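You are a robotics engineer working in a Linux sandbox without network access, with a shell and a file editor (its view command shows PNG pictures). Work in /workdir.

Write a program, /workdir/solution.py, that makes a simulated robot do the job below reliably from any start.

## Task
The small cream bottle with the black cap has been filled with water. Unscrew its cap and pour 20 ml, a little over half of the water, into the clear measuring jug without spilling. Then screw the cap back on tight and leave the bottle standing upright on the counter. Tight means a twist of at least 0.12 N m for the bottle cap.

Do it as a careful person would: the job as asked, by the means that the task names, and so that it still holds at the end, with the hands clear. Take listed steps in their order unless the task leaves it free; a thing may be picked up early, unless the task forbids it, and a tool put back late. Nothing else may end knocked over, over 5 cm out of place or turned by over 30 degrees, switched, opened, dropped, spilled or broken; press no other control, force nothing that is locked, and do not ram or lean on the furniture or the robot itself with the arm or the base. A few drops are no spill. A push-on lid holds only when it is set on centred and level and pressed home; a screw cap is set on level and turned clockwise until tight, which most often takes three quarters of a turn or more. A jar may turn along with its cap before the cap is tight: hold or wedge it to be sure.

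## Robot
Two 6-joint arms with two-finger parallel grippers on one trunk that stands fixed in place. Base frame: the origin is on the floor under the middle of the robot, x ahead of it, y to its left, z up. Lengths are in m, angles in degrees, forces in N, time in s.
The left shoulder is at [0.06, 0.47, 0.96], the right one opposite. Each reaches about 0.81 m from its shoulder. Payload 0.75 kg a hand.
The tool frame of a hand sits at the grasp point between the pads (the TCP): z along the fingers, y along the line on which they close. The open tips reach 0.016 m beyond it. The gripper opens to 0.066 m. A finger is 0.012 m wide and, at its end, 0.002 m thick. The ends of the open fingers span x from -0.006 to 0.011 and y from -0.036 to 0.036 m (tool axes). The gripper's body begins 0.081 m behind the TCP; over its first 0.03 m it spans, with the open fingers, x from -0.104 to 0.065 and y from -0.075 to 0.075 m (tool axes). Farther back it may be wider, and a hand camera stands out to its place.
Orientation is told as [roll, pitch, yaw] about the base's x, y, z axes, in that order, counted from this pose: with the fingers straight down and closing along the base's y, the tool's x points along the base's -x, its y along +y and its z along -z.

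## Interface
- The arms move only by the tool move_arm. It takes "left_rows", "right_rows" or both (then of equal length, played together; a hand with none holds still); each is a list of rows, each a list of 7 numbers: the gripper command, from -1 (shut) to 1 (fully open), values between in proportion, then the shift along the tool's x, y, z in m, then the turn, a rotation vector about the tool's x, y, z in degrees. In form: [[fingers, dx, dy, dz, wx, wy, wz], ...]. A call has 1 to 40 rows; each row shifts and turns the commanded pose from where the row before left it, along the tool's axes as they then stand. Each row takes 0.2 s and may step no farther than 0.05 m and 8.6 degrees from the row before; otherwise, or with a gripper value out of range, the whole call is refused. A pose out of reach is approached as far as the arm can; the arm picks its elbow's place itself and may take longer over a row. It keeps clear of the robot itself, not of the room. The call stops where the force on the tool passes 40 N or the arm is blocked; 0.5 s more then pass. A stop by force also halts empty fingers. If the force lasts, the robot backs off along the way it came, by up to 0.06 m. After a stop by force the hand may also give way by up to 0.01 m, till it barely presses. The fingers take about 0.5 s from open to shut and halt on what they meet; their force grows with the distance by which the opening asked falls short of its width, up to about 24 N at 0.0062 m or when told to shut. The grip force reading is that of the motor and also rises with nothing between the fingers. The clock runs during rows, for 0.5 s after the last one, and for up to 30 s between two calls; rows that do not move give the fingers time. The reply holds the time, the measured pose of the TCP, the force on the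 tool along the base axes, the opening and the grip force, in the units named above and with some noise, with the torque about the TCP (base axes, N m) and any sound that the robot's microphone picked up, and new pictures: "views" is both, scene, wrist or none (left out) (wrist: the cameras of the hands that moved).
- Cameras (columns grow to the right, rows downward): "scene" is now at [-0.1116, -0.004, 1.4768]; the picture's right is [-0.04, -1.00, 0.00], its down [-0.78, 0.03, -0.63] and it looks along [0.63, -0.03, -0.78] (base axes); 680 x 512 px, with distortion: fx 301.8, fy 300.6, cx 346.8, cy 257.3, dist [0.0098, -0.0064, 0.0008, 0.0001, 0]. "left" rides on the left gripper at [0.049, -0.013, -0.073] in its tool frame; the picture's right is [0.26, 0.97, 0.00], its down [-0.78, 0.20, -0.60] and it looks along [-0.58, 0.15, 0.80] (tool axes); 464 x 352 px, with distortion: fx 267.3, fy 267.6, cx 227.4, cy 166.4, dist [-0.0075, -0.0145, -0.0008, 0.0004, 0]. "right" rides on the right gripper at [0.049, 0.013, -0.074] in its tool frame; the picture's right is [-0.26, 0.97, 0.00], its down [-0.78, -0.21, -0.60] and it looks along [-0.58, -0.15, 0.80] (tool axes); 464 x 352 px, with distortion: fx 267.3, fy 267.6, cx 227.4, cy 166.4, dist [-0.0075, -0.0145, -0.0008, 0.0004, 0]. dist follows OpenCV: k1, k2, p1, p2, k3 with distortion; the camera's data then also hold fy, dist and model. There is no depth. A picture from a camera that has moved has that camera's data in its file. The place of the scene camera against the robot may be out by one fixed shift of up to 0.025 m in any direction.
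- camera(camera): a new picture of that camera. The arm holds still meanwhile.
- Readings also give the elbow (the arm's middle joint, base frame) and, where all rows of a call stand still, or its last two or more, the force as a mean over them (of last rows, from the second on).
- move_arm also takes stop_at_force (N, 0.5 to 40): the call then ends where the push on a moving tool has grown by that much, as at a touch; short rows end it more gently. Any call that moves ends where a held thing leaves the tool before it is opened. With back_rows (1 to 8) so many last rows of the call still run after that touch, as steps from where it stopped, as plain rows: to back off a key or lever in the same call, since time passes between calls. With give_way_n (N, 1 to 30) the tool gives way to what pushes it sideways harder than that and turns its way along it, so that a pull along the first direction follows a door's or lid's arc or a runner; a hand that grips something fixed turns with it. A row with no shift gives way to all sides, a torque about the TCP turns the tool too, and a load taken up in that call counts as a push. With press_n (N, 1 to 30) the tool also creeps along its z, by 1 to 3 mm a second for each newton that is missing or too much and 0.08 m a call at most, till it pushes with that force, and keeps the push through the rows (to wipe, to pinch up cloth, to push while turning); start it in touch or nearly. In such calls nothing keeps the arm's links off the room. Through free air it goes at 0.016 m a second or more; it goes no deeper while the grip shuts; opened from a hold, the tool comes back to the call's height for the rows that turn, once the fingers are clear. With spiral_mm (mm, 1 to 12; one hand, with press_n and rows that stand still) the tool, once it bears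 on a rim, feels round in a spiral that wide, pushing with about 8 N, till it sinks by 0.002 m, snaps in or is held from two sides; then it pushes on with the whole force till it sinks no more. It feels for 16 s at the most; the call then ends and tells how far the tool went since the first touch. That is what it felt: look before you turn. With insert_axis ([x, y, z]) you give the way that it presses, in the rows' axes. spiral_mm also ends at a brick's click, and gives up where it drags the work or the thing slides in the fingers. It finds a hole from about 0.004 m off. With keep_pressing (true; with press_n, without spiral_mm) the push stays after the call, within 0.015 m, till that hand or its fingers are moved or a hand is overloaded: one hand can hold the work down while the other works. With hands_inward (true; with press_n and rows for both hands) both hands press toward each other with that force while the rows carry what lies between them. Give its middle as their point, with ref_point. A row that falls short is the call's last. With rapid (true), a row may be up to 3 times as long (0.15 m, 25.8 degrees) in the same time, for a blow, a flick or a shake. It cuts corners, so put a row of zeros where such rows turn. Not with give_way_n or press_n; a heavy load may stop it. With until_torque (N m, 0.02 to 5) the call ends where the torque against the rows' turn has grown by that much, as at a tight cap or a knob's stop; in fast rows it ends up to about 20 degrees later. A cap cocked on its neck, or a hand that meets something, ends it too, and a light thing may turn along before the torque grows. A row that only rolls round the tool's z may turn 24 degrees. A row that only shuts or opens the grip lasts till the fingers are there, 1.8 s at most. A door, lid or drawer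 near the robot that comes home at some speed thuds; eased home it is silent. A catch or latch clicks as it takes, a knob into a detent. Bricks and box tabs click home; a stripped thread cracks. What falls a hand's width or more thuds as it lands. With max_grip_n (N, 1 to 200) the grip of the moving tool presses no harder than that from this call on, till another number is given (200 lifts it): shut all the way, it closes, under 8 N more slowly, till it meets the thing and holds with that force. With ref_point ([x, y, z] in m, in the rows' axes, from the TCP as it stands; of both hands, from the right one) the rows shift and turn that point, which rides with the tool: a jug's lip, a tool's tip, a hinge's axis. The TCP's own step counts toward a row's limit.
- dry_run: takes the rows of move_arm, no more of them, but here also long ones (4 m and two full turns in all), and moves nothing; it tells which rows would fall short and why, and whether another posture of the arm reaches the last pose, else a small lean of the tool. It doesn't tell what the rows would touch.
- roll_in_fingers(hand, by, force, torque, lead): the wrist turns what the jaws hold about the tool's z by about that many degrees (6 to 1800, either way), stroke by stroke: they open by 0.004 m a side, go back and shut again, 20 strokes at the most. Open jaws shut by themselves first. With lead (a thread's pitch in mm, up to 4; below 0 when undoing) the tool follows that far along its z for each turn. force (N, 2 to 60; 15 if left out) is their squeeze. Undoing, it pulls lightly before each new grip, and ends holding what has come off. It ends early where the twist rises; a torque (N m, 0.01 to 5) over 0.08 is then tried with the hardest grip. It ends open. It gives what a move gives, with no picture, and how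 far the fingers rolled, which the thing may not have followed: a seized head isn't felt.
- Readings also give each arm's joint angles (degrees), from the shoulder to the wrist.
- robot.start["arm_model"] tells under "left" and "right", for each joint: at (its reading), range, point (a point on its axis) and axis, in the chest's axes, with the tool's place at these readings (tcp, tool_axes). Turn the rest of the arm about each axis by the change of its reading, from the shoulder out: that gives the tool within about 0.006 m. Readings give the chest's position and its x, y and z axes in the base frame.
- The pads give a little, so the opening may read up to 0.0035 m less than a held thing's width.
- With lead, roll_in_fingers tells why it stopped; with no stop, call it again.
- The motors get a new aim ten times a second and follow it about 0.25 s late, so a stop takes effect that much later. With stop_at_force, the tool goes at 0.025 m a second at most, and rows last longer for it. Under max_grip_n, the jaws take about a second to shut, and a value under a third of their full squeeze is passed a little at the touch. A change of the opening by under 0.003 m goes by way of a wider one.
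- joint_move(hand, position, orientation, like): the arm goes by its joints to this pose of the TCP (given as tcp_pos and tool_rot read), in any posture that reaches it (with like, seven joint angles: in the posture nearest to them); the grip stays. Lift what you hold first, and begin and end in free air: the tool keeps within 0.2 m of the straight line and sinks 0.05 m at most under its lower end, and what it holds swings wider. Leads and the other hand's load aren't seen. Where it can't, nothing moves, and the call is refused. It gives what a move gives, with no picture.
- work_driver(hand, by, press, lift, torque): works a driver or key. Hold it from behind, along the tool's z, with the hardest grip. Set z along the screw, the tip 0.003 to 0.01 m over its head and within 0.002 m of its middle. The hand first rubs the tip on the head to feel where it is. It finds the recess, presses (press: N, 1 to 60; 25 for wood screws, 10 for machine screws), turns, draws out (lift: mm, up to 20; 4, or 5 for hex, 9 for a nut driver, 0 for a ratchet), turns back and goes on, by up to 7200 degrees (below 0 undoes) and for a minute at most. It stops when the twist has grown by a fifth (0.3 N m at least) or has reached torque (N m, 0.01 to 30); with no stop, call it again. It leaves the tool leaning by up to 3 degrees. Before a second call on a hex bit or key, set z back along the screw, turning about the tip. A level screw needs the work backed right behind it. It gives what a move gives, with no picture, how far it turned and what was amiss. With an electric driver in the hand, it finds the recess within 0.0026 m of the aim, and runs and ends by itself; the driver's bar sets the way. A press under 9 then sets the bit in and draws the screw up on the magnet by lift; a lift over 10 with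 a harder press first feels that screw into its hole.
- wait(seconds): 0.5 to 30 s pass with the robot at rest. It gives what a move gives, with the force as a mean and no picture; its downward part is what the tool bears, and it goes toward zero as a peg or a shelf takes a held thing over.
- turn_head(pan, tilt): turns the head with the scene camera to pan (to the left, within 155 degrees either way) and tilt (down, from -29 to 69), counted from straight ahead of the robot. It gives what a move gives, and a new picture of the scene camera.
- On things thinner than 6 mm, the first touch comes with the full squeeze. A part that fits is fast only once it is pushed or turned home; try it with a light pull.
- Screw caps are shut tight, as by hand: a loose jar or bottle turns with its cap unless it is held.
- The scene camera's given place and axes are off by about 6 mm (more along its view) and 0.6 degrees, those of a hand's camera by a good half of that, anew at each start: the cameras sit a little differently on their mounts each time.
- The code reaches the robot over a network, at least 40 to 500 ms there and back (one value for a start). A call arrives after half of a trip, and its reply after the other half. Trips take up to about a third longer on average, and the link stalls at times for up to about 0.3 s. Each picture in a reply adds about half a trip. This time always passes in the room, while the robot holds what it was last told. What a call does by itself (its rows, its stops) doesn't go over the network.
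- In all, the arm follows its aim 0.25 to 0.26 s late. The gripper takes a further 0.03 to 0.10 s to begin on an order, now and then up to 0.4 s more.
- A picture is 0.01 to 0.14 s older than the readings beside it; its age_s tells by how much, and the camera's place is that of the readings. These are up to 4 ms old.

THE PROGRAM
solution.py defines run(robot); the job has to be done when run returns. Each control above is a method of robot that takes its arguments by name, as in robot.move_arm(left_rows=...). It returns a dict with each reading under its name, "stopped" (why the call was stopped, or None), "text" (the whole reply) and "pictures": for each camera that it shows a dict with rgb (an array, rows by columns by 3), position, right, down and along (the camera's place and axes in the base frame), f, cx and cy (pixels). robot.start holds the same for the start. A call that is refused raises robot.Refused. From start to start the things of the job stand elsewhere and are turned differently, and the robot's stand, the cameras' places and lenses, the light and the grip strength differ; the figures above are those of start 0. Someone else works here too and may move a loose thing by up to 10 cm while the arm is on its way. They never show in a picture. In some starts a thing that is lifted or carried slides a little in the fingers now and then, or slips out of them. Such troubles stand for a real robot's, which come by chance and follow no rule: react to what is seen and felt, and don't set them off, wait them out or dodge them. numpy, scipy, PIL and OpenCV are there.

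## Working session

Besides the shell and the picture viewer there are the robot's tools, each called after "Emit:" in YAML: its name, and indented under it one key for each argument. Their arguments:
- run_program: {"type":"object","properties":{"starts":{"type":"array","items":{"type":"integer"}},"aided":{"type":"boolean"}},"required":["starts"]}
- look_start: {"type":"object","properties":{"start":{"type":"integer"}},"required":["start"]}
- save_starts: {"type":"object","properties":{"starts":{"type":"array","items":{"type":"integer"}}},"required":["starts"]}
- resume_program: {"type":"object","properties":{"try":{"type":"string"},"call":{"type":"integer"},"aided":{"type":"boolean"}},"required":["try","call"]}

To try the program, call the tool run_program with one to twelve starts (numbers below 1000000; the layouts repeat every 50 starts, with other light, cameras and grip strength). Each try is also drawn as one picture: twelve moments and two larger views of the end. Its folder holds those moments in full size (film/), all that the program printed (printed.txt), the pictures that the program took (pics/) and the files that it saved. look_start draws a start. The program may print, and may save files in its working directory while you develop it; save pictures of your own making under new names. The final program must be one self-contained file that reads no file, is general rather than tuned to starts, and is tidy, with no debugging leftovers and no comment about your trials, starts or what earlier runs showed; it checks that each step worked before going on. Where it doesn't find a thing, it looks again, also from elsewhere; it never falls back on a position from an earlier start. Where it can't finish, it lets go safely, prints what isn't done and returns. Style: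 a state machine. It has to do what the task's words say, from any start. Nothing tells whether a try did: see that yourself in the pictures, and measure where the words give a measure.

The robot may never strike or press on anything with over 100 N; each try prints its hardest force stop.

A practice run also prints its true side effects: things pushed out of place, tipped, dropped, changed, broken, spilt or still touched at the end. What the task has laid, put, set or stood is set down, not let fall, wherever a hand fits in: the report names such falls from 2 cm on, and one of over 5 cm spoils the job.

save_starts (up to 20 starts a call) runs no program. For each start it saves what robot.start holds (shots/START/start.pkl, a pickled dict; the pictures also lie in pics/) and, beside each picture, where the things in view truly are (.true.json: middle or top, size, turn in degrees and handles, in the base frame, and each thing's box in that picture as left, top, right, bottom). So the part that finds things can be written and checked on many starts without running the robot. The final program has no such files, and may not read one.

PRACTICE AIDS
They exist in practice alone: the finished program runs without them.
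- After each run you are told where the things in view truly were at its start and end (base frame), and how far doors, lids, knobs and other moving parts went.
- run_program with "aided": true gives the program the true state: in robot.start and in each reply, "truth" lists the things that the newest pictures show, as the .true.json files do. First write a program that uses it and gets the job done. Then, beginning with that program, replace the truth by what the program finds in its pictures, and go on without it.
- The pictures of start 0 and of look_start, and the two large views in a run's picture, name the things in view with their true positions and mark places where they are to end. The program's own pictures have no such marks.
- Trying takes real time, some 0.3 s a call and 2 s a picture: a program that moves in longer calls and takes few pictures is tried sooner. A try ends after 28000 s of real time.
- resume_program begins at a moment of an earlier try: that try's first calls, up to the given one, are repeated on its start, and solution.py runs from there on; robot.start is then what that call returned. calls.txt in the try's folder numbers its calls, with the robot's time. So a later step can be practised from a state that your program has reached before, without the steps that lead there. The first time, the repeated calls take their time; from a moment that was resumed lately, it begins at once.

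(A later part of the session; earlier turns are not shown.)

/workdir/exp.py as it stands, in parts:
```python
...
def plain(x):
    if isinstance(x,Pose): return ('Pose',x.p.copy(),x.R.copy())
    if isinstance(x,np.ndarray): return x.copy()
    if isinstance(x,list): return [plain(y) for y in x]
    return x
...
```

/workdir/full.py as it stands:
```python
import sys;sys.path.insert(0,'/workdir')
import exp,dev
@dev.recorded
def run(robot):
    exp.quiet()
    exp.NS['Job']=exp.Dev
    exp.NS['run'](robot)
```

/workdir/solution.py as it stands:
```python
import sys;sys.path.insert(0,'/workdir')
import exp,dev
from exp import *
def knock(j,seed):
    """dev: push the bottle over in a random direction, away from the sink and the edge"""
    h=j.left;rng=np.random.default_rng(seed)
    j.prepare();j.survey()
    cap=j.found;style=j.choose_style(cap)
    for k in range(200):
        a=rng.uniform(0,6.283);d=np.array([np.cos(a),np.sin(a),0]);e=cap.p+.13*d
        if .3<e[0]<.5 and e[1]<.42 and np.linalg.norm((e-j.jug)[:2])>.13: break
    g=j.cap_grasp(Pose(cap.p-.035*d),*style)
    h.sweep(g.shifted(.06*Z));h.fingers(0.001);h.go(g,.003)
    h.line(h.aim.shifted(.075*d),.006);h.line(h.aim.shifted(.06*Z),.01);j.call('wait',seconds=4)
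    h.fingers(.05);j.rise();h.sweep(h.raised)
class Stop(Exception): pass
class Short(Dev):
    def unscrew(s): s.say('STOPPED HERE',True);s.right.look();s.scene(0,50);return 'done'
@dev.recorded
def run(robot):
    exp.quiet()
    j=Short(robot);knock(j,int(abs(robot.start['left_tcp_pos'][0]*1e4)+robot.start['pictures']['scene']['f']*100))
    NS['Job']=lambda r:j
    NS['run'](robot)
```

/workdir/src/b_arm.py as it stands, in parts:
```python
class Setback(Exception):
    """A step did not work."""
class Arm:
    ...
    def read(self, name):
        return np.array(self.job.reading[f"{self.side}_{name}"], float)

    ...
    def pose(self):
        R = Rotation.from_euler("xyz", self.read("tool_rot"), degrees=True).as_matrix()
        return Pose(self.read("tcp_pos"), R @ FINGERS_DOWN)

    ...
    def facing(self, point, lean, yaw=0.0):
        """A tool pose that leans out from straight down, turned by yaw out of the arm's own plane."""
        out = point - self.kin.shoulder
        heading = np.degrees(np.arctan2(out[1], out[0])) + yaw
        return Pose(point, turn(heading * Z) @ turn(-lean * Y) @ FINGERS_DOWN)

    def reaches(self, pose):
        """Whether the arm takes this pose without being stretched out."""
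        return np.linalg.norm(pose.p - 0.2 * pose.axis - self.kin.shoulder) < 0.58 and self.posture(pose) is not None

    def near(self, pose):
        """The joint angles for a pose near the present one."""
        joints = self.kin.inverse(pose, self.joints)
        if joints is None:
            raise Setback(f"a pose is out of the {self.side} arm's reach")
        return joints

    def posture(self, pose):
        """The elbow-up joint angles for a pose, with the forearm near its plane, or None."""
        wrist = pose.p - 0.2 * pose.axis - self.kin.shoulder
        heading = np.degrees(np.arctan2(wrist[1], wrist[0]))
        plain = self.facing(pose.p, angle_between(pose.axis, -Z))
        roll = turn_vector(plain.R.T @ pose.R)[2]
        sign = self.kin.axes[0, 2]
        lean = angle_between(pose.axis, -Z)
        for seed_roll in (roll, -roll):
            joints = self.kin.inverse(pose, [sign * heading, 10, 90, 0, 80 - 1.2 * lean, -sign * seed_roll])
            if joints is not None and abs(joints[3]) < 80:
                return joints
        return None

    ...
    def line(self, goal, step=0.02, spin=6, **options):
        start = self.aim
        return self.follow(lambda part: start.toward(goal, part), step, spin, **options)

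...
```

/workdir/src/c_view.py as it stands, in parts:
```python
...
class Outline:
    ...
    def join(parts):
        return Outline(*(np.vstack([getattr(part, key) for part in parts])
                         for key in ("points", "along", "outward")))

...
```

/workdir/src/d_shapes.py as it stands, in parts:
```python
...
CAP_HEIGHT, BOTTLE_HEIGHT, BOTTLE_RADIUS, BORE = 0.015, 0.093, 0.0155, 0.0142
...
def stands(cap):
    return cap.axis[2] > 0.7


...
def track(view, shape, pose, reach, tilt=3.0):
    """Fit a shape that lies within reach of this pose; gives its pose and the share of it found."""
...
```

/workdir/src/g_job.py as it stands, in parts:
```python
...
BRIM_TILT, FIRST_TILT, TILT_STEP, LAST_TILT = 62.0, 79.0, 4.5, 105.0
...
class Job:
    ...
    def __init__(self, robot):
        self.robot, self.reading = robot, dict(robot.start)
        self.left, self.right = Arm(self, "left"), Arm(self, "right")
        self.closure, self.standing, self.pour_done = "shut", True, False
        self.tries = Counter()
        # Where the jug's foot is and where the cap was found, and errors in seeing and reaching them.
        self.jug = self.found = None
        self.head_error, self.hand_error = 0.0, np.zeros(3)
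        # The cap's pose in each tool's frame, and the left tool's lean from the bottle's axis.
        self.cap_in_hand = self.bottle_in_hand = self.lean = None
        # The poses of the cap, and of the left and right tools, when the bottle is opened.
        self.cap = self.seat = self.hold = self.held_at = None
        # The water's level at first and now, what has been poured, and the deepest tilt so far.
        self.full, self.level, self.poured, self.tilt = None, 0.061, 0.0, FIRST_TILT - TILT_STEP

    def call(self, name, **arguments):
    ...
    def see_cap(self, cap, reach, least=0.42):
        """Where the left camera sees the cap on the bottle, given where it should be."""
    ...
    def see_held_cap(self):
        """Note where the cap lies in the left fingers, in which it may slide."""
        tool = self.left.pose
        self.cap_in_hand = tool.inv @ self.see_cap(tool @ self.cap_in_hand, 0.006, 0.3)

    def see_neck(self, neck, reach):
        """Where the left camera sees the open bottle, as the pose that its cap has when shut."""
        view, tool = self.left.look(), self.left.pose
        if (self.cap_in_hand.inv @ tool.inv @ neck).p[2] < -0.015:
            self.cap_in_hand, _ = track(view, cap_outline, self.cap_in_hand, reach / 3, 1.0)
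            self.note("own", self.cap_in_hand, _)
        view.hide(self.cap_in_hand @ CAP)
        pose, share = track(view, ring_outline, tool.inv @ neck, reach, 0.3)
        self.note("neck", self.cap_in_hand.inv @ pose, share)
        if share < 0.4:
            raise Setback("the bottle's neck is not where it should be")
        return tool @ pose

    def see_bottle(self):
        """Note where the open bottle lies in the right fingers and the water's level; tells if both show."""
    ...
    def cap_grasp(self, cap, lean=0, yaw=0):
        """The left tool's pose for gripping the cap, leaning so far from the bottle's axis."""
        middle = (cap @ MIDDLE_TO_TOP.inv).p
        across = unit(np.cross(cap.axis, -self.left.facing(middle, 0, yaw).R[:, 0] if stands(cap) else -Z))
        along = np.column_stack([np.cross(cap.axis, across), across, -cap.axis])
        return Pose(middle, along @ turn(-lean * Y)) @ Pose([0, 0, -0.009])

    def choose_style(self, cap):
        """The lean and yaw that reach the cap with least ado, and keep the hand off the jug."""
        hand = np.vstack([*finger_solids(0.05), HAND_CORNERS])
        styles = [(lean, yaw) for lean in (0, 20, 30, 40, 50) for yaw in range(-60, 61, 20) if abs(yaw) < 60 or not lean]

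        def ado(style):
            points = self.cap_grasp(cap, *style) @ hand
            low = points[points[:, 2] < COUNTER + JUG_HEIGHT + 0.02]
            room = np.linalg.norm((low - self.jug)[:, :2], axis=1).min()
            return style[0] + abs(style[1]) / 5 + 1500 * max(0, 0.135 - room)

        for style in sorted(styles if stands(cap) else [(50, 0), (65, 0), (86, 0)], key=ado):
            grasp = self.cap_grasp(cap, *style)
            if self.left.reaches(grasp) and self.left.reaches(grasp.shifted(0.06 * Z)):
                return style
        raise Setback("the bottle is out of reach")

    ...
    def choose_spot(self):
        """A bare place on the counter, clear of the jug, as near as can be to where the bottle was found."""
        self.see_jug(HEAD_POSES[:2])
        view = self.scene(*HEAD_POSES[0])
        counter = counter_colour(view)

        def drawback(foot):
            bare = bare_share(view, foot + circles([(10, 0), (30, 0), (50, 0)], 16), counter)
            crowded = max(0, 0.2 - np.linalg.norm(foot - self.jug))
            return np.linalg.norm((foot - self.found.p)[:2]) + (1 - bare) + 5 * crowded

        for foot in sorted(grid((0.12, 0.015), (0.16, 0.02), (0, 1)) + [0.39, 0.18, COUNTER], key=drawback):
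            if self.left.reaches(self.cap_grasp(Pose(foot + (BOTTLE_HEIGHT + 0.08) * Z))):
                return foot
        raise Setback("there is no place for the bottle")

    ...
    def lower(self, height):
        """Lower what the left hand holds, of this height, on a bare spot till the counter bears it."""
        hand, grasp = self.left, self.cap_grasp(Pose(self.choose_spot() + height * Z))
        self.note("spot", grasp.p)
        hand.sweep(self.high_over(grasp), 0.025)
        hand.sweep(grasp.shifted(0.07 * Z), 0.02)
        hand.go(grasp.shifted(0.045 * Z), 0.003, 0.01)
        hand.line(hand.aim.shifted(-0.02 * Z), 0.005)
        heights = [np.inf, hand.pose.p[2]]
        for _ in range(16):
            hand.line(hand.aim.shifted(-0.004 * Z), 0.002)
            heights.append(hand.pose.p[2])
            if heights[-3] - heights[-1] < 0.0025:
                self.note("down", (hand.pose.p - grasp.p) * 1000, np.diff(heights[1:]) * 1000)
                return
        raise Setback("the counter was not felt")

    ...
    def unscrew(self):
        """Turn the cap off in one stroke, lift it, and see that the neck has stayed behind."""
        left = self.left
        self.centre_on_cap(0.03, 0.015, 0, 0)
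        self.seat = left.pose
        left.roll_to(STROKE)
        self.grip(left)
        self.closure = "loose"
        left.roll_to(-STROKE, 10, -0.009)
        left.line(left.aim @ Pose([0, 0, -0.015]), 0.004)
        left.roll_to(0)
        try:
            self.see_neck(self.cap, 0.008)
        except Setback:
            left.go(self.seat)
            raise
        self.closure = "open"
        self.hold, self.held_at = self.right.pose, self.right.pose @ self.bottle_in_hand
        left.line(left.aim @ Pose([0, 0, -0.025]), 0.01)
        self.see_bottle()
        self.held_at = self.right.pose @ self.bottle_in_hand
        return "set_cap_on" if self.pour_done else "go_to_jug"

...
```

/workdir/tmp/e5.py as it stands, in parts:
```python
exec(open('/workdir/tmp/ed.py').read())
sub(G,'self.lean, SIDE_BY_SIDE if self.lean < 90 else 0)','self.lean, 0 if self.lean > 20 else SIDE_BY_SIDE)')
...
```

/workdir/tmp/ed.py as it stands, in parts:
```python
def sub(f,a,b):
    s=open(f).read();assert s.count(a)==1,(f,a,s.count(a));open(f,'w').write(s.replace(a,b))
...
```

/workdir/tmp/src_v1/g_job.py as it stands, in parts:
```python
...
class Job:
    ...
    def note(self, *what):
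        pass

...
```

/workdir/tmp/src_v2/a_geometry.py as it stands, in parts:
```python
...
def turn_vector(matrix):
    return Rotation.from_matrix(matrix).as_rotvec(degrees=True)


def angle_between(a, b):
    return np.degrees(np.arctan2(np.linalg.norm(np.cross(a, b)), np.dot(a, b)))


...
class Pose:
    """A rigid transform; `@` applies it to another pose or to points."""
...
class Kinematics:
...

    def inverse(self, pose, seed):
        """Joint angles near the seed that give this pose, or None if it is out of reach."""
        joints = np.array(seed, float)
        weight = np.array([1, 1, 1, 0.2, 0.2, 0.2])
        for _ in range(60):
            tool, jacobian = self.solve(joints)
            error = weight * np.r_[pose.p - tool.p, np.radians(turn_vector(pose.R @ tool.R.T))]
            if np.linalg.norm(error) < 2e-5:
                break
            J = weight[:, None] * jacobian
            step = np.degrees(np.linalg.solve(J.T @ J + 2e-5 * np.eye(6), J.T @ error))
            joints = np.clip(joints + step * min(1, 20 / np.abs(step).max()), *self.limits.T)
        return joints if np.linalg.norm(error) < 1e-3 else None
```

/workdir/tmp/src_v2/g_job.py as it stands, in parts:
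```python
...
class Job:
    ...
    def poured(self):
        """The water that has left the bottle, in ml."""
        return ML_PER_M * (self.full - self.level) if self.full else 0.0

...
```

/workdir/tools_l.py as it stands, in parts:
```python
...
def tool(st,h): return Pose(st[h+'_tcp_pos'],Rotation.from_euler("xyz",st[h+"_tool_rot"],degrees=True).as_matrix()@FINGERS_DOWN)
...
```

```bash
cd /workdir; cat src/c_view.py src/d_shapes.py src/e_counter.py
```

```text
class View:
    """A picture together with the pose of its camera in some frame."""

    def __init__(self, picture, pose=None):
        self.picture = picture
        self.rgb = np.asarray(picture["rgb"], np.float32)
        self.gray = self.rgb.mean(axis=2)
        self.focal = np.array([picture["f"], picture.get("fy", picture["f"])])
        self.centre = np.array([picture["cx"], picture["cy"]])
        self.dist = np.array(picture.get("dist", np.zeros(5)), float)
        axes = np.column_stack([picture["right"], picture["down"], picture["along"]])
        self.free = np.ones(self.gray.shape, np.uint8)
        self.pose = pose or Pose(picture["position"], Rotation.from_matrix(axes).as_matrix())

    def distort(self, x, y):
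        k1, k2, p1, p2, k3 = self.dist
        r2 = np.minimum(x * x + y * y, 3.0)
        radial = 1 + r2 * (k1 + r2 * (k2 + r2 * k3))
        return np.stack([x * radial + 2 * p1 * x * y + p2 * (r2 + 2 * x * x),
                         y * radial + 2 * p2 * x * y + p1 * (r2 + 2 * y * y)], axis=-1)

    def project(self, points):
        seen = self.pose.inv @ points
        depth = np.maximum(seen[..., 2], 1e-3)
        return self.distort(seen[..., 0] / depth, seen[..., 1] / depth) * self.focal + self.centre

    def ray(self, pixels):
        wanted = (np.asarray(pixels, float) - self.centre) / self.focal
        flat = wanted
        for _ in range(4):
            flat = flat + wanted - self.distort(flat[..., 0], flat[..., 1])
        return unit(np.concatenate([flat, np.ones_like(flat[..., :1])], axis=-1)) @ self.pose.R.T

    def at_height(self, pixels, height):
        ray = self.ray(pixels)
        return self.pose.p + ray * (height - self.pose.p[2]) / ray[..., 2:]

    def shows(self, pixels, margin=2):
        size = np.array(self.gray.shape[::-1])
        within = np.all((pixels >= margin) & (pixels <= size - 1 - margin), axis=-1)
        column, row = np.moveaxis(np.clip(pixels, 0, size - 1).round().astype(int), -1, 0)
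        return within & (self.free[row, column] > 0)

    def hide(self, points, margin=2):
        """Mark the convex solid spanned by these points as blocking the view."""
        corners = cv2.convexHull(np.clip(self.project(points), -5000, 5000).round().astype(np.int32))
        cv2.fillConvexPoly(self.free, corners, 0)
        cv2.polylines(self.free, [corners], True, 0, 2 * margin)

    def sample(self, pixels, image=None):
        image = self.gray if image is None else image
        return map_coordinates(image, [pixels[..., 1], pixels[..., 0]], order=1, mode="nearest")

    def colours(self, pixels):
        return np.stack([self.sample(pixels, self.rgb[..., channel]) for channel in range(3)], axis=-1)


class Outline:
    """Points on the edge of a dark shape, with the edge's direction and the way outward."""

    def __init__(self, points, along, outward):
        self.points = points
        self.along = np.broadcast_to(along, points.shape)
        self.outward = np.broadcast_to(outward, points.shape)

    @staticmethod
    def join(parts):
        return Outline(*(np.vstack([getattr(part, key) for part in parts])
                         for key in ("points", "along", "outward")))

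    def only(self, keep):
        return Outline(self.points[keep], self.along[keep], self.outward[keep])

    def in_picture(self, view, pose):
        """Pixels of the points and the picture's outward normals there."""
        pixels = view.project(pose @ self.points)
        along = unit(view.project(pose @ (self.points + 1e-4 * self.along)) - pixels + 1e-12)
        outward = view.project(pose @ (self.points + 1e-4 * self.outward)) - pixels
        normals = along[:, ::-1] * [1, -1]
        return pixels, normals * np.sign(np.sum(normals * outward, axis=1, keepdims=True))


def find_edges(view, pixels, normals, reach):
    """Offset along each normal, and height, of the clearest step from dark to bright."""
    steps = np.arange(-reach - 2, reach + 2.01, 0.25)
    line = pixels[:, None] + steps[:, None] * normals[:, None]
    aside = (normals[:, ::-1] * [1, -1])[:, None]
    profile = sum(view.sample(line + k * aside) for k in (-1, 0, 1)) / 3
    rise, steps = profile[:, 8:] - profile[:, :-8], steps[4:-4]
    merit = rise / np.sqrt(profile[:, :-8] + 20) * np.exp(-0.25 * (steps / reach) ** 2)
    best = merit[:, 4:-4].argmax(axis=1) + 4
    window = best[:, None] + np.arange(-4, 5)
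    near = np.take_along_axis(rise, window, axis=1)
    height = near.max(axis=1)
    weight = np.maximum(near - 0.7 * height[:, None], 0) + 1e-9
    return np.sum(weight * steps[window], axis=1) / weight.sum(axis=1), height


def nudged(pose, change):
    return pose @ Pose(change[:3], turn(change[3:]))


def fit_outline(view, shape, pose, spread, reaches=(5, 4, 3, 2, 2), prior=None):
    """Fit a shape's pose to the picture's edges.

    shape(view, pose) gives the Outline; spread tells how far the pose may lie from the prior
    (m and degrees, in the shape's axes). Gives the pose and the share of the outline found.
    """
    prior, spread = prior or pose, np.array(spread, float)
    nudges = np.diag([1e-5] * 3 + [1e-2] * 3)
    share = 0.0
    for reach in reaches:
        outline = shape(view, pose)
        pixels, normals = outline.in_picture(view, pose)
        shown = view.shows(pixels)
        if shown.sum() < 8:
            return pose, 0.0
        points, pixels, normals = outline.points[shown], pixels[shown], normals[shown]
        offsets, heights = find_edges(view, pixels, normals, reach)
        J = np.stack([np.sum((view.project(nudged(pose, n) @ points) - pixels) * normals, axis=1)
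                      / n.max() for n in nudges], axis=1) * spread
        back = pose.inv @ prior
        home = np.r_[back.p, turn_vector(back.R)] / spread
        trust = np.clip((heights - 4) / 12, 0, 1)
        change = np.zeros(6)
        for scale in np.linspace(reach / 2, reach / 5, 6):
            weight = trust / (1 + ((offsets - J @ change) / scale) ** 2) ** 2 / scale ** 2
            change = np.linalg.solve(J.T @ (weight[:, None] * J) + np.eye(6),
                                     J.T @ (weight * offsets) + home)
        share = np.mean((np.abs(offsets - J @ change) < 0.8) & (heights > 8))
        pose = nudged(pose, change * spread)
    return pose, share


def best_shift(view, outline, pose, shifts):
    """Of these shifts of the pose, the one at which the outline is darkest inside against outside."""
    _, normals = outline.in_picture(view, pose)
    pixels = view.project((pose @ outline.points)[None] + shifts[:, None])
    light = np.log(cv2.GaussianBlur(view.gray, (0, 0), 1.0) + 15)
    contrast = view.sample(pixels + 2 * normals, light) - view.sample(pixels - 2 * normals, light)
    score = np.mean(np.clip(contrast, -0.5, 0.5) * view.shows(pixels), axis=1)
    return pose.shifted(shifts[score.argmax()]), score.max()


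def grid(*ranges):
    """All points within +-extent at the given step, for each (extent, step)."""
    axes = [np.arange(-round(extent / step), round(extent / step) + 1) * step for extent, step in ranges]
    return np.stack(np.meshgrid(*axes, indexing="ij"), axis=-1).reshape(-1, len(ranges))


# Straight edges of a finger as the hand's camera sees them, in mm: x, distance behind the
# pad's face and z of both ends, then the way outward.
FINGER_EDGES = [((9.8, 4.89, 9.0), (16.7, 19.36, -25.0), (1, 0, 0)),
                ((-1.96, 0.23, 13.0), (-17.47, 4.51, -30.0), (-1, -1, 0)),
                ((4.5, 0.07, 15.21), (-1.0, 0.0, 14.98), (0, -1, 1))]
HAND_CORNERS = [(0.065, 0, -0.081), (0.03, 0.075, -0.081), (0.03, -0.075, -0.081)]


def finger_outline(gap):
    parts = []
    for side in (-1, 1):
        for (first, last, outward), count in zip(FINGER_EDGES, (20, 26, 8)):
            flip = np.array([1, side, 1])
            points = np.linspace(first, last, count) / 1000 + [0, gap / 2, 0]
            parts.append(Outline(points * flip, unit(points[-1] - points[0]) * flip, outward * flip))
    return Outline.join(parts)


def finger_solids(gap):
    """Corner points of both fingers in the tool frame."""
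    corners = np.array([(8.8, 0, 15.4), (8.8, 2.8, 14), (-1.6, 0, 15), (19.8, 25.7, -40), (-24.7, 6.5, -50),
                        (15, 45, -40), (-24.7, 45, -50)]) / 1000 + [0, gap / 2, 0]
    return [corners * [1, side, 1] for side in (-1, 1)]


def calibrate_mount(picture, mount, gap):
    """The camera's true pose in the tool frame, from where it sees its own fingers."""
    view, outline = View(picture, Pose()), finger_outline(gap)
    outline = Outline(mount.inv @ outline.points, outline.along @ mount.R, outline.outward @ mount.R)
    shift, _ = best_shift(view, outline, Pose(), grid((0.008, 0.0008), (0.008, 0.0008), (0.014, 0.002)))
    shift, share = fit_outline(view, lambda *_: outline, shift, [0.002, 0.002, 0.004, 0.2, 0.2, 0.3], prior=Pose())
    return mount @ shift.inv, share


def circles(profile, count=48):
    """Points on circles about the z axis, one circle for each (radius, height) in mm."""
    angle = np.linspace(0, 2 * np.pi, count, endpoint=False)
    return np.vstack([np.column_stack([r * np.cos(angle), r * np.sin(angle), np.full(count, z)])
                      for r, z in profile]) / 1000


def hull_outline(view, pose, points, count=90):
    """The silhouette of the convex solid spanned by these points."""
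    pixels = view.project(pose @ points)
    corners = cv2.convexHull(pixels.astype(np.float32), returnPoints=False).ravel()
    corners = np.append(corners, corners[0])
    length = np.r_[0, np.cumsum(np.linalg.norm(np.diff(pixels[corners], axis=0), axis=1) + 1e-6)]
    at = np.interp(np.linspace(0, length[-1], count, endpoint=False), length, np.arange(len(length)))
    first, last = points[corners[at.astype(int)]], points[corners[at.astype(int) + 1]]
    edge = first + (at % 1)[:, None] * (last - first)
    return Outline(edge, unit(last - first), unit(edge - points.mean(axis=0)))


def outside(view, pose, outline, solid, margin=1.5):
    """The part of an outline that is not in front of, or behind, this convex solid."""
    hull = cv2.convexHull(view.project(pose @ solid).astype(np.float32))
    depth = [cv2.pointPolygonTest(hull, tuple(pixel), True) for pixel in view.project(pose @ outline.points)]
    return outline.only(np.array(depth) < -margin)


def hole_outline(view, pose, radius, heights, count=40):
    """The edge of the hole through a flat ring."""
    rims = circles([(radius, z) for z in heights], count).reshape(2, count, 3)
    eye = pose.inv @ view.pose.p
    radial = unit(rims[0] * [1, 1, 0])
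    near_side = radial @ unit(eye * [1, 1, 0]) > 0
    points = np.where((near_side == (eye[2] > rims[0, 0, 2]))[:, None], rims[1], rims[0])
    return Outline(points, np.cross(Z, radial), -radial)


# The cap, and the dark ring on the bottle's neck, from the middle of the shut cap's top.
CAP = circles([(10.9, 0), (11.7, -0.5), (12, -1.6), (12, -14.75), (11.7, -15.15)])
RING = circles([(11.6, -20.6), (12, -19.9), (12, -19.35), (11.6, -18.65)])
BODY = circles([(15.5, -93), (15.5, -32)])
CAP_HEIGHT, BOTTLE_HEIGHT, BOTTLE_RADIUS, BORE = 0.015, 0.093, 0.0155, 0.0142
MIDDLE_TO_TOP = Pose(CAP_HEIGHT / 2 * Z)
CLEAR_LEVEL = 0.11


def stands(cap):
    return cap.axis[2] > 0.7


def levelled(cap):
    """The cap's pose with its bottle standing plumb, or lying flat."""
    return Pose(cap.p) if stands(cap) else Pose(cap.p, swing(Z, unit(cap.axis * [1, 1, 0])))


def cap_outline(view, pose):
    return hull_outline(view, pose, CAP)


def ring_outline(view, pose):
    return Outline.join([hull_outline(view, pose, RING, 60), hole_outline(view, pose, 8.7, (-20.2, -19.0))])


def head_outline(view, pose):
    """Cap and ring as one dark shape, as they look from above or from afar."""
    return hull_outline(view, pose, np.vstack([CAP, RING]))


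def shut_outline(view, pose):
    """The cap on its bottle, with the ring under it, as they look from the side."""
    return Outline.join([outside(view, pose, cap_outline(view, pose), RING),
                         outside(view, pose, ring_outline(view, pose), CAP)])


def behind(shape, *solids):
    """The shape without the parts that these solids, given in its own frame, cover."""
    def uncovered(view, pose):
        outline = shape(view, pose)
        for solid in solids:
            outline = outside(view, pose, outline, solid, 2.5)
        return outline
    return uncovered


def track(view, shape, pose, reach, tilt=3.0):
    """Fit a shape that lies within reach of this pose; gives its pose and the share of it found."""
    step, depths = max(0.001, reach / 25), round(reach / 0.01)
    shifts = grid((reach, step), (reach, step), (0, 1)) @ view.pose.R.T
    spread = [max(reach, 0.003)] * 3 + [tilt, tilt, 0.01]
    fits = []
    for depth in 0.007 * np.arange(-depths, depths + 1):
        first = pose.shifted(depth * unit(pose.p - view.pose.p))
        first, _ = best_shift(view, shape(view, first), first, shifts)
        fits.append(fit_outline(view, shape, first, spread, (4, 3, 3, 2, 2)))
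    return max(fits, key=lambda fit: fit[1])


def wall(view, pose, angles, heights, radius, slope=0.0):
    """Pixels of the bottle's wall: a row for each height over its foot, a column for each bearing."""
    angle, height = np.meshgrid(np.radians(angles), heights)
    height = height + slope * radius * np.sin(angle - angle.mean())
    points = np.stack([radius * np.cos(angle), radius * np.sin(angle), height - BOTTLE_HEIGHT], axis=-1)
    return view.project(pose @ points)


def bearing(pose, point):
    """The angle round the pose's z axis at which a point lies."""
    x, y, _ = pose.inv @ point
    return np.degrees(np.arctan2(y, x))


def find_window(looks):
    """The bearing of the gap in the yellowish label, from (view, bottle's pose) all round."""
    angles = np.array([bearing(pose, view.pose.p) + np.arange(-45, 46, 5) for view, pose in looks])
    colours = np.array([view.colours(wall(view, pose, seen, np.linspace(0.02, 0.05, 16), BOTTLE_RADIUS)) + 5
                        for (view, pose), seen in zip(looks, angles)])
    yellowness = np.median(np.log(colours[..., 0] / colours[..., 2]), axis=1)
    greyness = yellowness.max(axis=0) - yellowness
    grey = np.clip(greyness / np.maximum(greyness.max(axis=0), 0.03), 0.3, 0.7) - 0.5
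    centres = np.arange(0, 360, 3)
    nearness = np.cos(np.radians(angles.ravel() - centres[:, None]))
    return centres[(np.clip(4 * (nearness - 0.35), -1, 1) @ grey.ravel()).argmax()]


def water_solid(level):
    return circles([(1000 * BORE, -90), (1000 * BORE, 1000 * (level - BOTTLE_HEIGHT) + 1)])


def find_level(view, pose, lowest, highest):
    """The water's height over the bottle's foot, and how clearly it shows.

    The surface meets the wall in a straight bright line, with the water brighter and bluer than the air.
    """
    angles = bearing(pose, view.pose.p) + np.linspace(-42, 42, 25)
    heights = np.arange(highest + 0.004, lowest - 0.004, -0.0002)
    strips = np.log(10 + np.array([view.colours(wall(view, pose, angles, heights, BORE, slope))
                                   for slope in np.linspace(-0.16, 0.16, 17)]))
    light, blue = strips.mean(axis=-1), strips[..., 2] - strips[..., :2].mean(axis=-1)
    line = -np.roll(gaussian_filter1d(light, 2.5, axis=1, order=2), -3, axis=1)
    marks = 5 * gaussian_filter1d(light, 2, axis=1, order=1) + 15 * (gaussian_filter1d(blue, 4, axis=1, order=1) + line)
    score = np.sort(marks, axis=2)[:, 20:-20, 3:11].mean(axis=2).max(axis=0)
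    return heights[20 + score.argmax()], score.max()


def fit_open_bottle(view, place, level, reach):
    """Fit the ring of the bottle in the right hand; its lean shows only once the water has left it free."""
    shape = behind(ring_outline, water_solid(level))
    leans = (-0.02,) if level > 0.05 else (-0.09, -0.03, 0.03)
    fits = [track(view, shape, Pose(place, swing(Z, [-1, 0, lean])), reach, 2) for lean in leans]
    return max(fits, key=lambda fit: fit[1])


COUNTER = 0.80
JUG_HEIGHT = 0.145
JUG_FOOT = 0.040


class Plan:
    """A picture laid out on a level plane over the counter, as seen from above."""

    STEP = 0.002

    def __init__(self, view, height):
        x, y = np.meshgrid(np.arange(0.1, 0.74, self.STEP), np.arange(-0.6, 0.62, self.STEP), indexing="ij")
        self.points = np.stack([x, y, np.full_like(x, height)], axis=-1)
        pixels = view.project(self.points)
        self.shown = view.shows(pixels, 6)
        self.rgb = cv2.remap(view.rgb, pixels.astype(np.float32), None, cv2.INTER_CUBIC,
                             borderMode=cv2.BORDER_REPLICATE).clip(0)
        self.light = np.log(self.rgb.mean(axis=2) + 10)

    def around(self, image, radius, count):
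        """For each place, the image's values at so many points on a circle round it."""
        angles = np.linspace(0, 2 * np.pi, count, endpoint=False)
        moves = radius / self.STEP * np.column_stack([np.cos(angles), np.sin(angles)])
        return np.array([cv2.warpAffine(image, np.array([[1, 0, -dy], [0, 1, -dx]]), image.shape[::-1],
                                        borderMode=cv2.BORDER_REPLICATE) for dx, dy in moves])

    def peaks(self, score, least, count):
        """The best places, at least 3 cm apart, with their scores."""
        score, found = np.where(self.shown, score, -np.inf), []
        while len(found) < count and score.max() > least:
            place = self.points[np.unravel_index(score.argmax(), score.shape)]
            found.append((place, score.max()))
            score[np.linalg.norm(self.points - place, axis=-1) < 0.03] = -np.inf
        return found


def find_jug(view, last):
    """The middle of the thin dark circle in the jug's foot and its apparent radius, or None.

    Water blurs the circle, so a weaker match will do at the place where it was last seen.
    """
    plan = Plan(view, COUNTER)
    grey = cv2.GaussianBlur(np.log((plan.rgb[..., 2] + 10) / (plan.rgb[..., 0] + 10)), (0, 0), 1.5)
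    step = plan.around(grey, JUG_FOOT + 0.004, 24) - plan.around(grey, JUG_FOOT + 0.022, 24)
    greyer = np.sort(np.clip(step, -0.1, 0.1), axis=0)[12:].mean(axis=0) / 0.1
    lines = []
    for radius in JUG_FOOT * np.array([0.985, 1.015, 1.045]):
        inner, line, outer = (plan.around(plan.light, radius + dr, 36) for dr in (-0.005, 0, 0.005))
        lines.append(np.clip(np.minimum(inner, outer) - line, -0.02, 0.04).mean(axis=0) / 0.04)
    score = np.max(lines, axis=0) + 0.5 * greyer
    if last is not None:
        moved = np.linalg.norm(plan.points - last, axis=-1)
        score += np.interp(moved, [0.01, 0.014, 0.12, 0.15], [0.28, 0.05, 0.05, -0.1])
    found = plan.peaks(score, 0.95, 1)
    if not found:
        return None
    if last is not None and np.linalg.norm(found[0][0] - last) < 0.012:
        return last, JUG_FOOT
    rim, light = circles([(1000, 0)], 90), np.log(view.gray + 10)

    def paleness(circle):
        inner, line, outer = (view.sample(view.project(np.r_[circle[:2], COUNTER] + (circle[2] + dr) * rim), light)
                              for dr in (-0.004, 0, 0.004))
        return np.clip(line - (inner + outer) / 2, -0.15, 0.05).mean()

    first = np.r_[found[0][0][:2], JUG_FOOT]
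    circle = minimize(paleness, first, method="Nelder-Mead",
                      options={"initial_simplex": first + 0.0015 * np.eye(4, 3), "xatol": 1e-5}).x
    return np.r_[circle[:2], COUNTER], circle[2]


def find_caps(view, height):
    """The middles of small black spots at this height, the clearest first, with their scores."""
    plan = Plan(view, height)
    light = cv2.GaussianBlur(plan.light, (0, 0), 1.0)
    inside = np.maximum(plan.around(light, 0.007, 8).mean(axis=0), light)
    outside = np.sort(plan.around(light, 0.022, 12), axis=0)[2:7].mean(axis=0)
    return plan.peaks(outside - inside, 0.3, 24)


def find_ring(view, near):
    """The middle of the open bottle's dark ring, at the height of this point and near it, or None."""
    plan = Plan(view, near[2])
    inner, line, outer = (plan.around(plan.light, radius, 16) for radius in (0.005, 0.0103, 0.0155))
    score = np.clip(np.minimum(inner, outer) - line, -0.1, 0.15).mean(axis=0) / 0.15
    found = plan.peaks(score * (np.linalg.norm(plan.points - near, axis=-1) < 0.075), 0.8, 1)
    return found[0][0] if found else None


def counter_colour(view):
    """The commonest colour of the counter within the arms' reach."""
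    points = np.c_[grid((0.12, 0.01), (0.3, 0.01)) + [0.42, 0.05], np.full(25 * 61, COUNTER)]
    pixels = view.project(points)
    return np.median(view.colours(pixels[view.shows(pixels)]), axis=0)


def bare_share(view, points, counter):
    """How many of these points of the counter have its colour."""
    odd = np.log((view.colours(view.project(points)) + 10) / (counter + 10))
    return np.mean((np.abs(odd.mean(axis=1)) < 0.45) & (np.ptp(odd, axis=1) < 0.2))


def find_standing_bottle(view):
    """The pose of a black cap over a foot that has bare counter round it, or None."""
    counter, found = counter_colour(view), [(0.5, None)]
    for middle, score in find_caps(view, COUNTER + BOTTLE_HEIGHT - CAP_HEIGHT / 2):
        cap = Pose(middle) @ MIDDLE_TO_TOP
        bare = bare_share(view, cap @ circles([(32, -93), (45, -93)], 24), counter)
        cap, _ = best_shift(view, head_outline(view, cap), cap, grid((0.016, 0.002), (0.016, 0.002), (0, 1)))
        cap, share = fit_outline(view, head_outline, cap, [0.005, 0.005, 0.001, 0.1, 0.1, 0.1], (2, 2))
        found.append((score * bare * share ** 2, Pose(cap.p)))
    return max(found, key=lambda item: item[0])[1]


def find_fallen_bottle(view):
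    """The pose of a black cap at the end of a greyish body that lies on bare counter, or None."""
    counter, found = counter_colour(view), [(0.09, None)]
    blue = np.log((view.rgb[..., 2] + 10) / (view.rgb[..., 0] + 10))
    body = grid((0, 1), (0.008, 0.004), (0.028, 0.004)) - 0.058 * Z
    sides = np.vstack([body + 0.034 * Y, body - 0.034 * Y, body - 0.068 * Z])
    for middle, score in find_caps(view, COUNTER + BOTTLE_RADIUS):
        for heading in range(0, 360, 6):
            cap = Pose(middle, turn(heading * Z) @ turn(90 * Y)) @ MIDDLE_TO_TOP
            inside, beside = (view.sample(view.project(cap @ points), blue).mean() for points in (body, sides))
            found.append((np.sqrt(score) * (inside - beside) * bare_share(view, cap @ sides, counter) ** 2, cap))
    return max(found, key=lambda item: item[0])[1]


def find_cap_near(view, guess):
    """The cap as a hand's camera sees it near this pose and at its height, or None."""
    found = [(0.7, None)]
    for middle, _ in find_caps(view, (guess @ MIDDLE_TO_TOP.inv).p[2])[:4]:
        cap, share = track(view, head_outline, Pose(middle, guess.R) @ MIDDLE_TO_TOP, 0.02)
        if np.linalg.norm(middle - guess.p) < 0.16 and abs(cap.p[2] - guess.p[2]) < 0.035:
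            found.append((share, cap))
    return max(found, key=lambda item: item[0])[1]
```

```bash
cd /workdir; cat tmp/ed.py; cat tmp/sum.py; cat tmp/sh.sh; ls runs | tail -20; cat runs/034_start102/out.txt | head -60
```

```text
def sub(f,a,b):
    s=open(f).read();assert s.count(a)==1,(f,a,s.count(a));open(f,'w').write(s.replace(a,b))
def cut(f,a,b,new=''):
    s=open(f).read();assert s.count(a)==1,(a,s.count(a));i=s.index(a);k=s.index(b,i) if b else len(s);open(f,'w').write(s[:i]+new+s[k:])
G='/workdir/src/g_job.py';A='/workdir/src/b_arm.py';D='/workdir/src/d_shapes.py';E='/workdir/src/e_counter.py';C='/workdir/src/c_view.py'
from tools_l import *
import re
for d in runs(*sys.argv[1:]):
    T=open(f'runs/{d}/out.txt').read().split('\n');o=[]
    for l in T:
        w=l.split()
        if not w: continue
        if w[0] in('Setback','Done;','Not') or 'Error' in l or 'STOP' in l or 'WORDS' in l: o.append('\n    '+l[:170])
        elif len(w)>2 and w[1]=='poured' and abs(float(w[2]))>1.5: o.append(f'{float(w[2]):.1f}')
        elif len(w)>2 and w[1]=='turned' and len(w)>3: o.append(f'tw{float(w[2]):.0f}/{w[-1][:4]}')
        elif len(w)>2 and w[1]=='down': o.append('dz'+w[4].strip(']'))
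        elif len(w)>2 and w[1]=='recover': o.append('\n    '+l[:120])
    print(d,' '.join(o))
#!/bin/bash
for d in /workdir/runs/$1_*; do echo $(basename $d): $(grep -h "style\|Setback\|STOP\|Error\|Done\|Not done\| side " $d/out.txt | sed 's/.* side .* /s/; s/STOPPED HERE.*/OK/; s/the commanded.*//' | cut -c1-110 | head -${2:-16} | tr '\n' '|'); done
032_start100
032_start101
032_start102
032_start103
032_start104
032_start106
032_start108
032_start110
033_start101
033_start102
033_start103
033_start104
033_start106
033_start108
033_start110
034_start101
034_start102
034_start104
034_start106
034_start108
7 jug [0.403 -0.156 0.800] -0.02614
10 bottle [316.9 358.6 892.5][0.000 0.000 1.000] [307.0 349.7 886.9][0.099 0.041 0.994]
27 == survey t 64.9 ([0.331 0.303 0.816] 90 -160)
28 jug [0.403 -0.156 0.800] -0.02614
29 bottle None None
32 bottle [355.8 273.5 815.5][0.500 -0.866 0.000] None
33 bottle None None
35 bottle [341.6 250.7 815.5][0.208 -0.978 0.000] [342.5 257.5 811.7][0.368 -0.927 0.068]
35 == pick_up t 92.0 ([0.331 0.303 0.816] 90 -160)
36 jug [0.403 -0.156 0.800] -0.02614
36 style (50 0)
40 cap [-3.7 -2.5 77.7][-0.776 0.044 -0.629] 0.8778
44 cap [-6.1 4.0 31.2][-0.766 0.002 -0.643] 0.8333
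49 cap [-6.4 1.3 0.8][-0.751 0.014 -0.660] 0.5889
50 gap 0.0221
52 cap [-7.6 0.2 3.7][-0.754 -0.016 -0.656] 0.9583
52 == carry t 123.9 ([0.330 0.304 0.857] 91 -161)
53 move_arm STOP stopped in row 8 (left hand): the held thing left the tool; the commanded pose is now the measured one
Setback in carry: the left arm was stopped: stopped in row 8 (left hand): the held thing left the tool; the commanded pose is now the measured one.
53 == recover t 127.7 ([0.332 0.278 0.816] 90 -162)
55 recover False False t 131.2 ([0.332 0.278 0.816] 90 -162)
60 == survey t 144.7 ([0.332 0.278 0.816] 90 -162)
61 jug [0.403 -0.156 0.800] -0.02614
62 bottle None None
64 bottle [343.6 228.7 815.5][0.208 -0.978 0.000] [341.1 232.8 812.5][0.349 -0.934 0.078]
64 == pick_up t 154.9 ([0.332 0.278 0.816] 90 -162)
65 jug [0.403 -0.156 0.800] -0.02614
65 style (50 0)
69 cap [-2.6 -2.3 77.8][-0.774 0.043 -0.631] 0.8778
73 cap [-6.3 3.1 29.9][-0.770 -0.031 -0.637] 0.7778
77 cap [-5.9 2.2 3.2][-0.754 0.026 -0.656] 0.5778
78 gap 0.0224
80 cap [-6.1 0.4 5.1][-0.759 0.000 -0.651] 1
80 == carry t 185.5 ([0.330 0.279 0.859] 91 -163)
Setback in carry: a pose is out of the left arm's reach.
81 == recover t 190.5 ([0.281 0.318 1.062] 92 -161)
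83 recover True False t 194.1 ([0.281 0.317 1.063] 92 -161)
83 == carry t 194.1 ([0.281 0.317 1.063] 92 -161)
Setback in carry: a pose is out of the left arm's reach.
83 == recover t 194.1 ([0.281 0.317 1.063] 92 -161)
85 recover True False t 198.0 ([0.281 0.317 1.063] 91 -161)
85 == carry t 198.0 ([0.281 0.317 1.063] 91 -161)
Setback in carry: a pose is out of the left arm's reach.
85 == recover t 198.0 ([0.281 0.317 1.063] 91 -161)
87 recover True False t 201.8 ([0.281 0.317 1.064] 91 -161)
87 == carry t 201.8 ([0.281 0.317 1.064] 91 -161)
Setback in carry: a pose is out of the left arm's reach.
87 == recover t 201.8 ([0.281 0.317 1.064] 91 -161)
89 recover True False t 205.7 ([0.281 0.317 1.064] 91 -161)
89 == carry t 205.7 ([0.281 0.317 1.064] 91 -161)
Setback in carry: a pose is out of the left arm's reach.
89 == recover t 205.7 ([0.281 0.317 1.064] 91 -161)
91 recover True False t 209.6 ([0.281 0.317 1.065] 91 -161)
91 == put_down t 209.6 ([0.281 0.317 1.065] 91 -161)
92 jug [0.403 -0.156 0.800] -0.02614
93 spot [0.345 0.240 0.895]
Setback in put_down: a pose is out of the left arm's reach.
93 == recover t 214.4 ([0.280 0.317 1.065] 91 -161)
95 recover True False t 218.5 ([0.280 0.317 1.065] 91 -161)
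95 == put_down t 218.5 ([0.280 0.317 1.065] 91 -161)
```

```bash
cd /workdir; cat > tmp/e40.py <<'EOF'
exec(open('/workdir/tmp/ed.py').read())
K='/workdir/src/a_geometry.py'
sub(K,'def inverse(self, pose, seed):','def inverse(self, pose, seed, slack=0.001):')
sub(K,'return joints if np.linalg.norm(error) < 1e-3 else None','return joints if np.linalg.norm(error) < slack else None')
sub(A,'''        """Whether the arm takes this pose without being stretched out."""
        return np.linalg.norm(pose.p - 0.2 * pose.axis - self.kin.shoulder) < 0.58 and self.posture(pose) is not None
''','''        """Whether the arm takes this pose without being stretched out or at a joint's limit."""
        joints = self.posture(pose)
        if joints is None or np.abs(joints - self.kin.limits.T).min() < 4:
            return False
        return np.linalg.norm(pose.p - 0.2 * pose.axis - self.kin.shoulder) < 0.58
''')
sub(A,'joints = self.kin.inverse(pose, self.joints)\n        if joints is None:\n            raise Setback(f"a pose is out of the {self.side} arm\'s reach")\n        return joints','joints = self.kin.inverse(pose, self.joints, 0.012)\n        if joints is None:\n            raise Setback(f"a pose is out of the {self.side} arm\'s reach")\n        return joints')
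sub(A,'''        plain = self.facing(pose.p, angle_between(pose.axis, -Z))
        roll = turn_vector(plain.R.T @ pose.R)[2]
        sign = self.kin.axes[0, 2]
        lean = angle_between(pose.axis, -Z)
''','''        sign, lean = self.kin.axes[0, 2], angle_between(pose.axis, -Z)
        roll = turn_vector(self.facing(pose.p, lean).R.T @ pose.R)[2]
''')
sub(G,'[(50, 0), (65, 0), (86, 0)]','[(60, 0), (70, 0), (50, 0)]')
sub(G,'''        tool = self.left.pose
        self.cap_in_hand = tool.inv @ self.see_cap(tool @ self.cap_in_hand, 0.006, 0.3)
''','''        tool = self.left.pose
        if not self.left.holds:
            raise Setback("the cap has slipped from the fingers")
        self.cap_in_hand = tool.inv @ self.see_cap(tool @ self.cap_in_hand, 0.006, 0.3)
''')
sub(G,'''        # The water's level at first and now, what has been poured, and the deepest tilt so far.
        self.full, self.level, self.poured, self.tilt = None, 0.061, 0.0, FIRST_TILT - TILT_STEP
''','''        # The water's level at first and now, and what has been poured.
        self.full, self.level, self.poured = None, 0.061, 0.0
        # The deepest tilt so far, and how much deeper the next one is to be.
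        self.tilt, self.deeper = FIRST_TILT - TILT_STEP, TILT_STEP
''')
sub(G,'''        self.hold, self.held_at = self.right.pose, self.right.pose @ self.bottle_in_hand
        left.line(left.aim @ Pose([0, 0, -0.025]), 0.01)
        self.see_bottle()
        self.held_at = self.right.pose @ self.bottle_in_hand
''','''        self.see_bottle()
        self.hold, self.held_at = self.right.pose, self.right.pose @ self.bottle_in_hand
''')
sub(G,'''        self.closure = "open"
        self.see_bottle()
''','''        left.line(left.aim @ Pose([0, 0, -0.025]), 0.01)
        self.see_bottle()
        self.closure = "open"
''')
sub(G,'''            self.cap_in_hand, _ = track(view, cap_outline, self.cap_in_hand, reach / 3, 1.0)
            self.note("own", self.cap_in_hand, _)
''','''            self.cap_in_hand = track(view, cap_outline, self.cap_in_hand, reach / 3, 1.0)[0]
            self.note("own", self.cap_in_hand)
''')
sub(G,'''        hand, grasp = self.left, self.cap_grasp(Pose(self.choose_spot() + height * Z))
''','''        hand, grasp = self.left, self.cap_grasp(Pose(self.choose_spot() + height * Z), self.lean)
''')
sub(G,'self.cap_grasp(Pose(foot + (BOTTLE_HEIGHT + 0.08) * Z))):','self.cap_grasp(Pose(foot + (BOTTLE_HEIGHT + 0.08) * Z), self.lean)):')
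EOF
./py tmp/e40.py; grep -n "def ado" -A12 src/g_job.py; sed -n '/def unscrew/,/def go_to_jug/p' src/g_job.py
```

```text
154:        def ado(style):
155-            points = self.cap_grasp(cap, *style) @ hand
156-            low = points[points[:, 2] < COUNTER + JUG_HEIGHT + 0.02]
157-            room = np.linalg.norm((low - self.jug)[:, :2], axis=1).min()
158-            return style[0] + abs(style[1]) / 5 + 1500 * max(0, 0.135 - room)
159-
160-        for style in sorted(styles if stands(cap) else [(60, 0), (70, 0), (50, 0)], key=ado):
161-            grasp = self.cap_grasp(cap, *style)
162-            if self.left.reaches(grasp) and self.left.reaches(grasp.shifted(0.06 * Z)):
163-                return style
164-        raise Setback("the bottle is out of reach")
165-
166-    def high_over(self, pose):
    def unscrew(self):
        """Turn the cap off in one stroke, lift it, and see that the neck has stayed behind."""
        left = self.left
        self.centre_on_cap(0.03, 0.015, 0, 0)
        self.seat = left.pose
        left.roll_to(STROKE)
        self.grip(left)
        self.closure = "loose"
        left.roll_to(-STROKE, 10, -0.009)
        left.line(left.aim @ Pose([0, 0, -0.015]), 0.004)
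        left.roll_to(0)
        try:
            self.see_neck(self.cap, 0.008)
        except Setback:
            left.go(self.seat)
            raise
        left.line(left.aim @ Pose([0, 0, -0.025]), 0.01)
        self.see_bottle()
        self.closure = "open"
        self.hold, self.held_at = self.right.pose, self.right.pose @ self.bottle_in_hand
        return "set_cap_on" if self.pour_done else "go_to_jug"

    def go_to_jug(self):
```

```bash
cd /workdir; cat > tmp/e41.py <<'EOF'
exec(open('/workdir/tmp/ed.py').read())
sub(G,'''        left.line(left.aim @ Pose([0, 0, -0.025]), 0.01)
        self.see_bottle()
        self.closure = "open"
        self.hold, self.held_at = self.right.pose, self.right.pose @ self.bottle_in_hand
''','''        self.closure = "open"
        left.line(left.aim @ Pose([0, 0, -0.025]), 0.01)
        self.see_bottle()
''')
sub(G,'''        self.seat = left.pose
''','''        self.seat, self.hold, self.held_at = left.pose, self.right.pose, self.right.pose @ self.bottle_in_hand
''')
sub(G,'''            return style[0] + abs(style[1]) / 5 + 1500 * max(0, 0.135 - room)

        for style in sorted(styles if stands(cap) else [(60, 0), (70, 0), (50, 0)], key=ado):
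''','''            return style[0] + abs(style[1]) / 5 + 1500 * max(0, 0.135 - room)

        for style in sorted(styles, key=ado) if stands(cap) else [(65, 0), (57, 0), (50, 0)]:
''')
EOF
./py tmp/e41.py
cat > build.py <<'EOF'
"""Concatenate src/*.py into one file without the development lines."""
import glob, re, sys, ast
HEAD = '''"""Open the small bottle, pour 20 ml into the jug, screw the cap on tight and stand the bottle on the counter.

The left hand lifts the bottle by its cap and hands the body to the right hand, whose camera then reads the
water's level through the gap in the label. The left hand turns and keeps the cap while the right one pours.
"""

'''
text = HEAD + ''.join(open(f).read() for f in sorted(glob.glob('/workdir/src/*.py')))
lines = [l for l in text.split('\n')
         if not (re.match(r'\s*(self\.note|self\.say|job\.mark)\(', l) or l.endswith('# dev'))]
text = '\n'.join(lines)
ast.parse(text)
open(sys.argv[1] if len(sys.argv) > 1 else '/workdir/solution.py', 'w').write(text)
print(len(lines), 'lines; longest', max(map(len, lines)))
for i, l in enumerate(lines):
    if len(l) > 120: print(i + 1, len(l), l[:60])
EOF
./py build.py tmp/built.py; cp full.py solution.py; cat py
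```

```text
1366 lines; longest 121
939 121         styles = [(lean, yaw) for lean in (0, 20, 30, 40, 50
#!/bin/bash
cd /workdir; f=$1; shift; exec python -c "import sys;sys.path.insert(0,'/workdir');exec(compile(open('$f').read(),'$f','exec'))" "$@"
```

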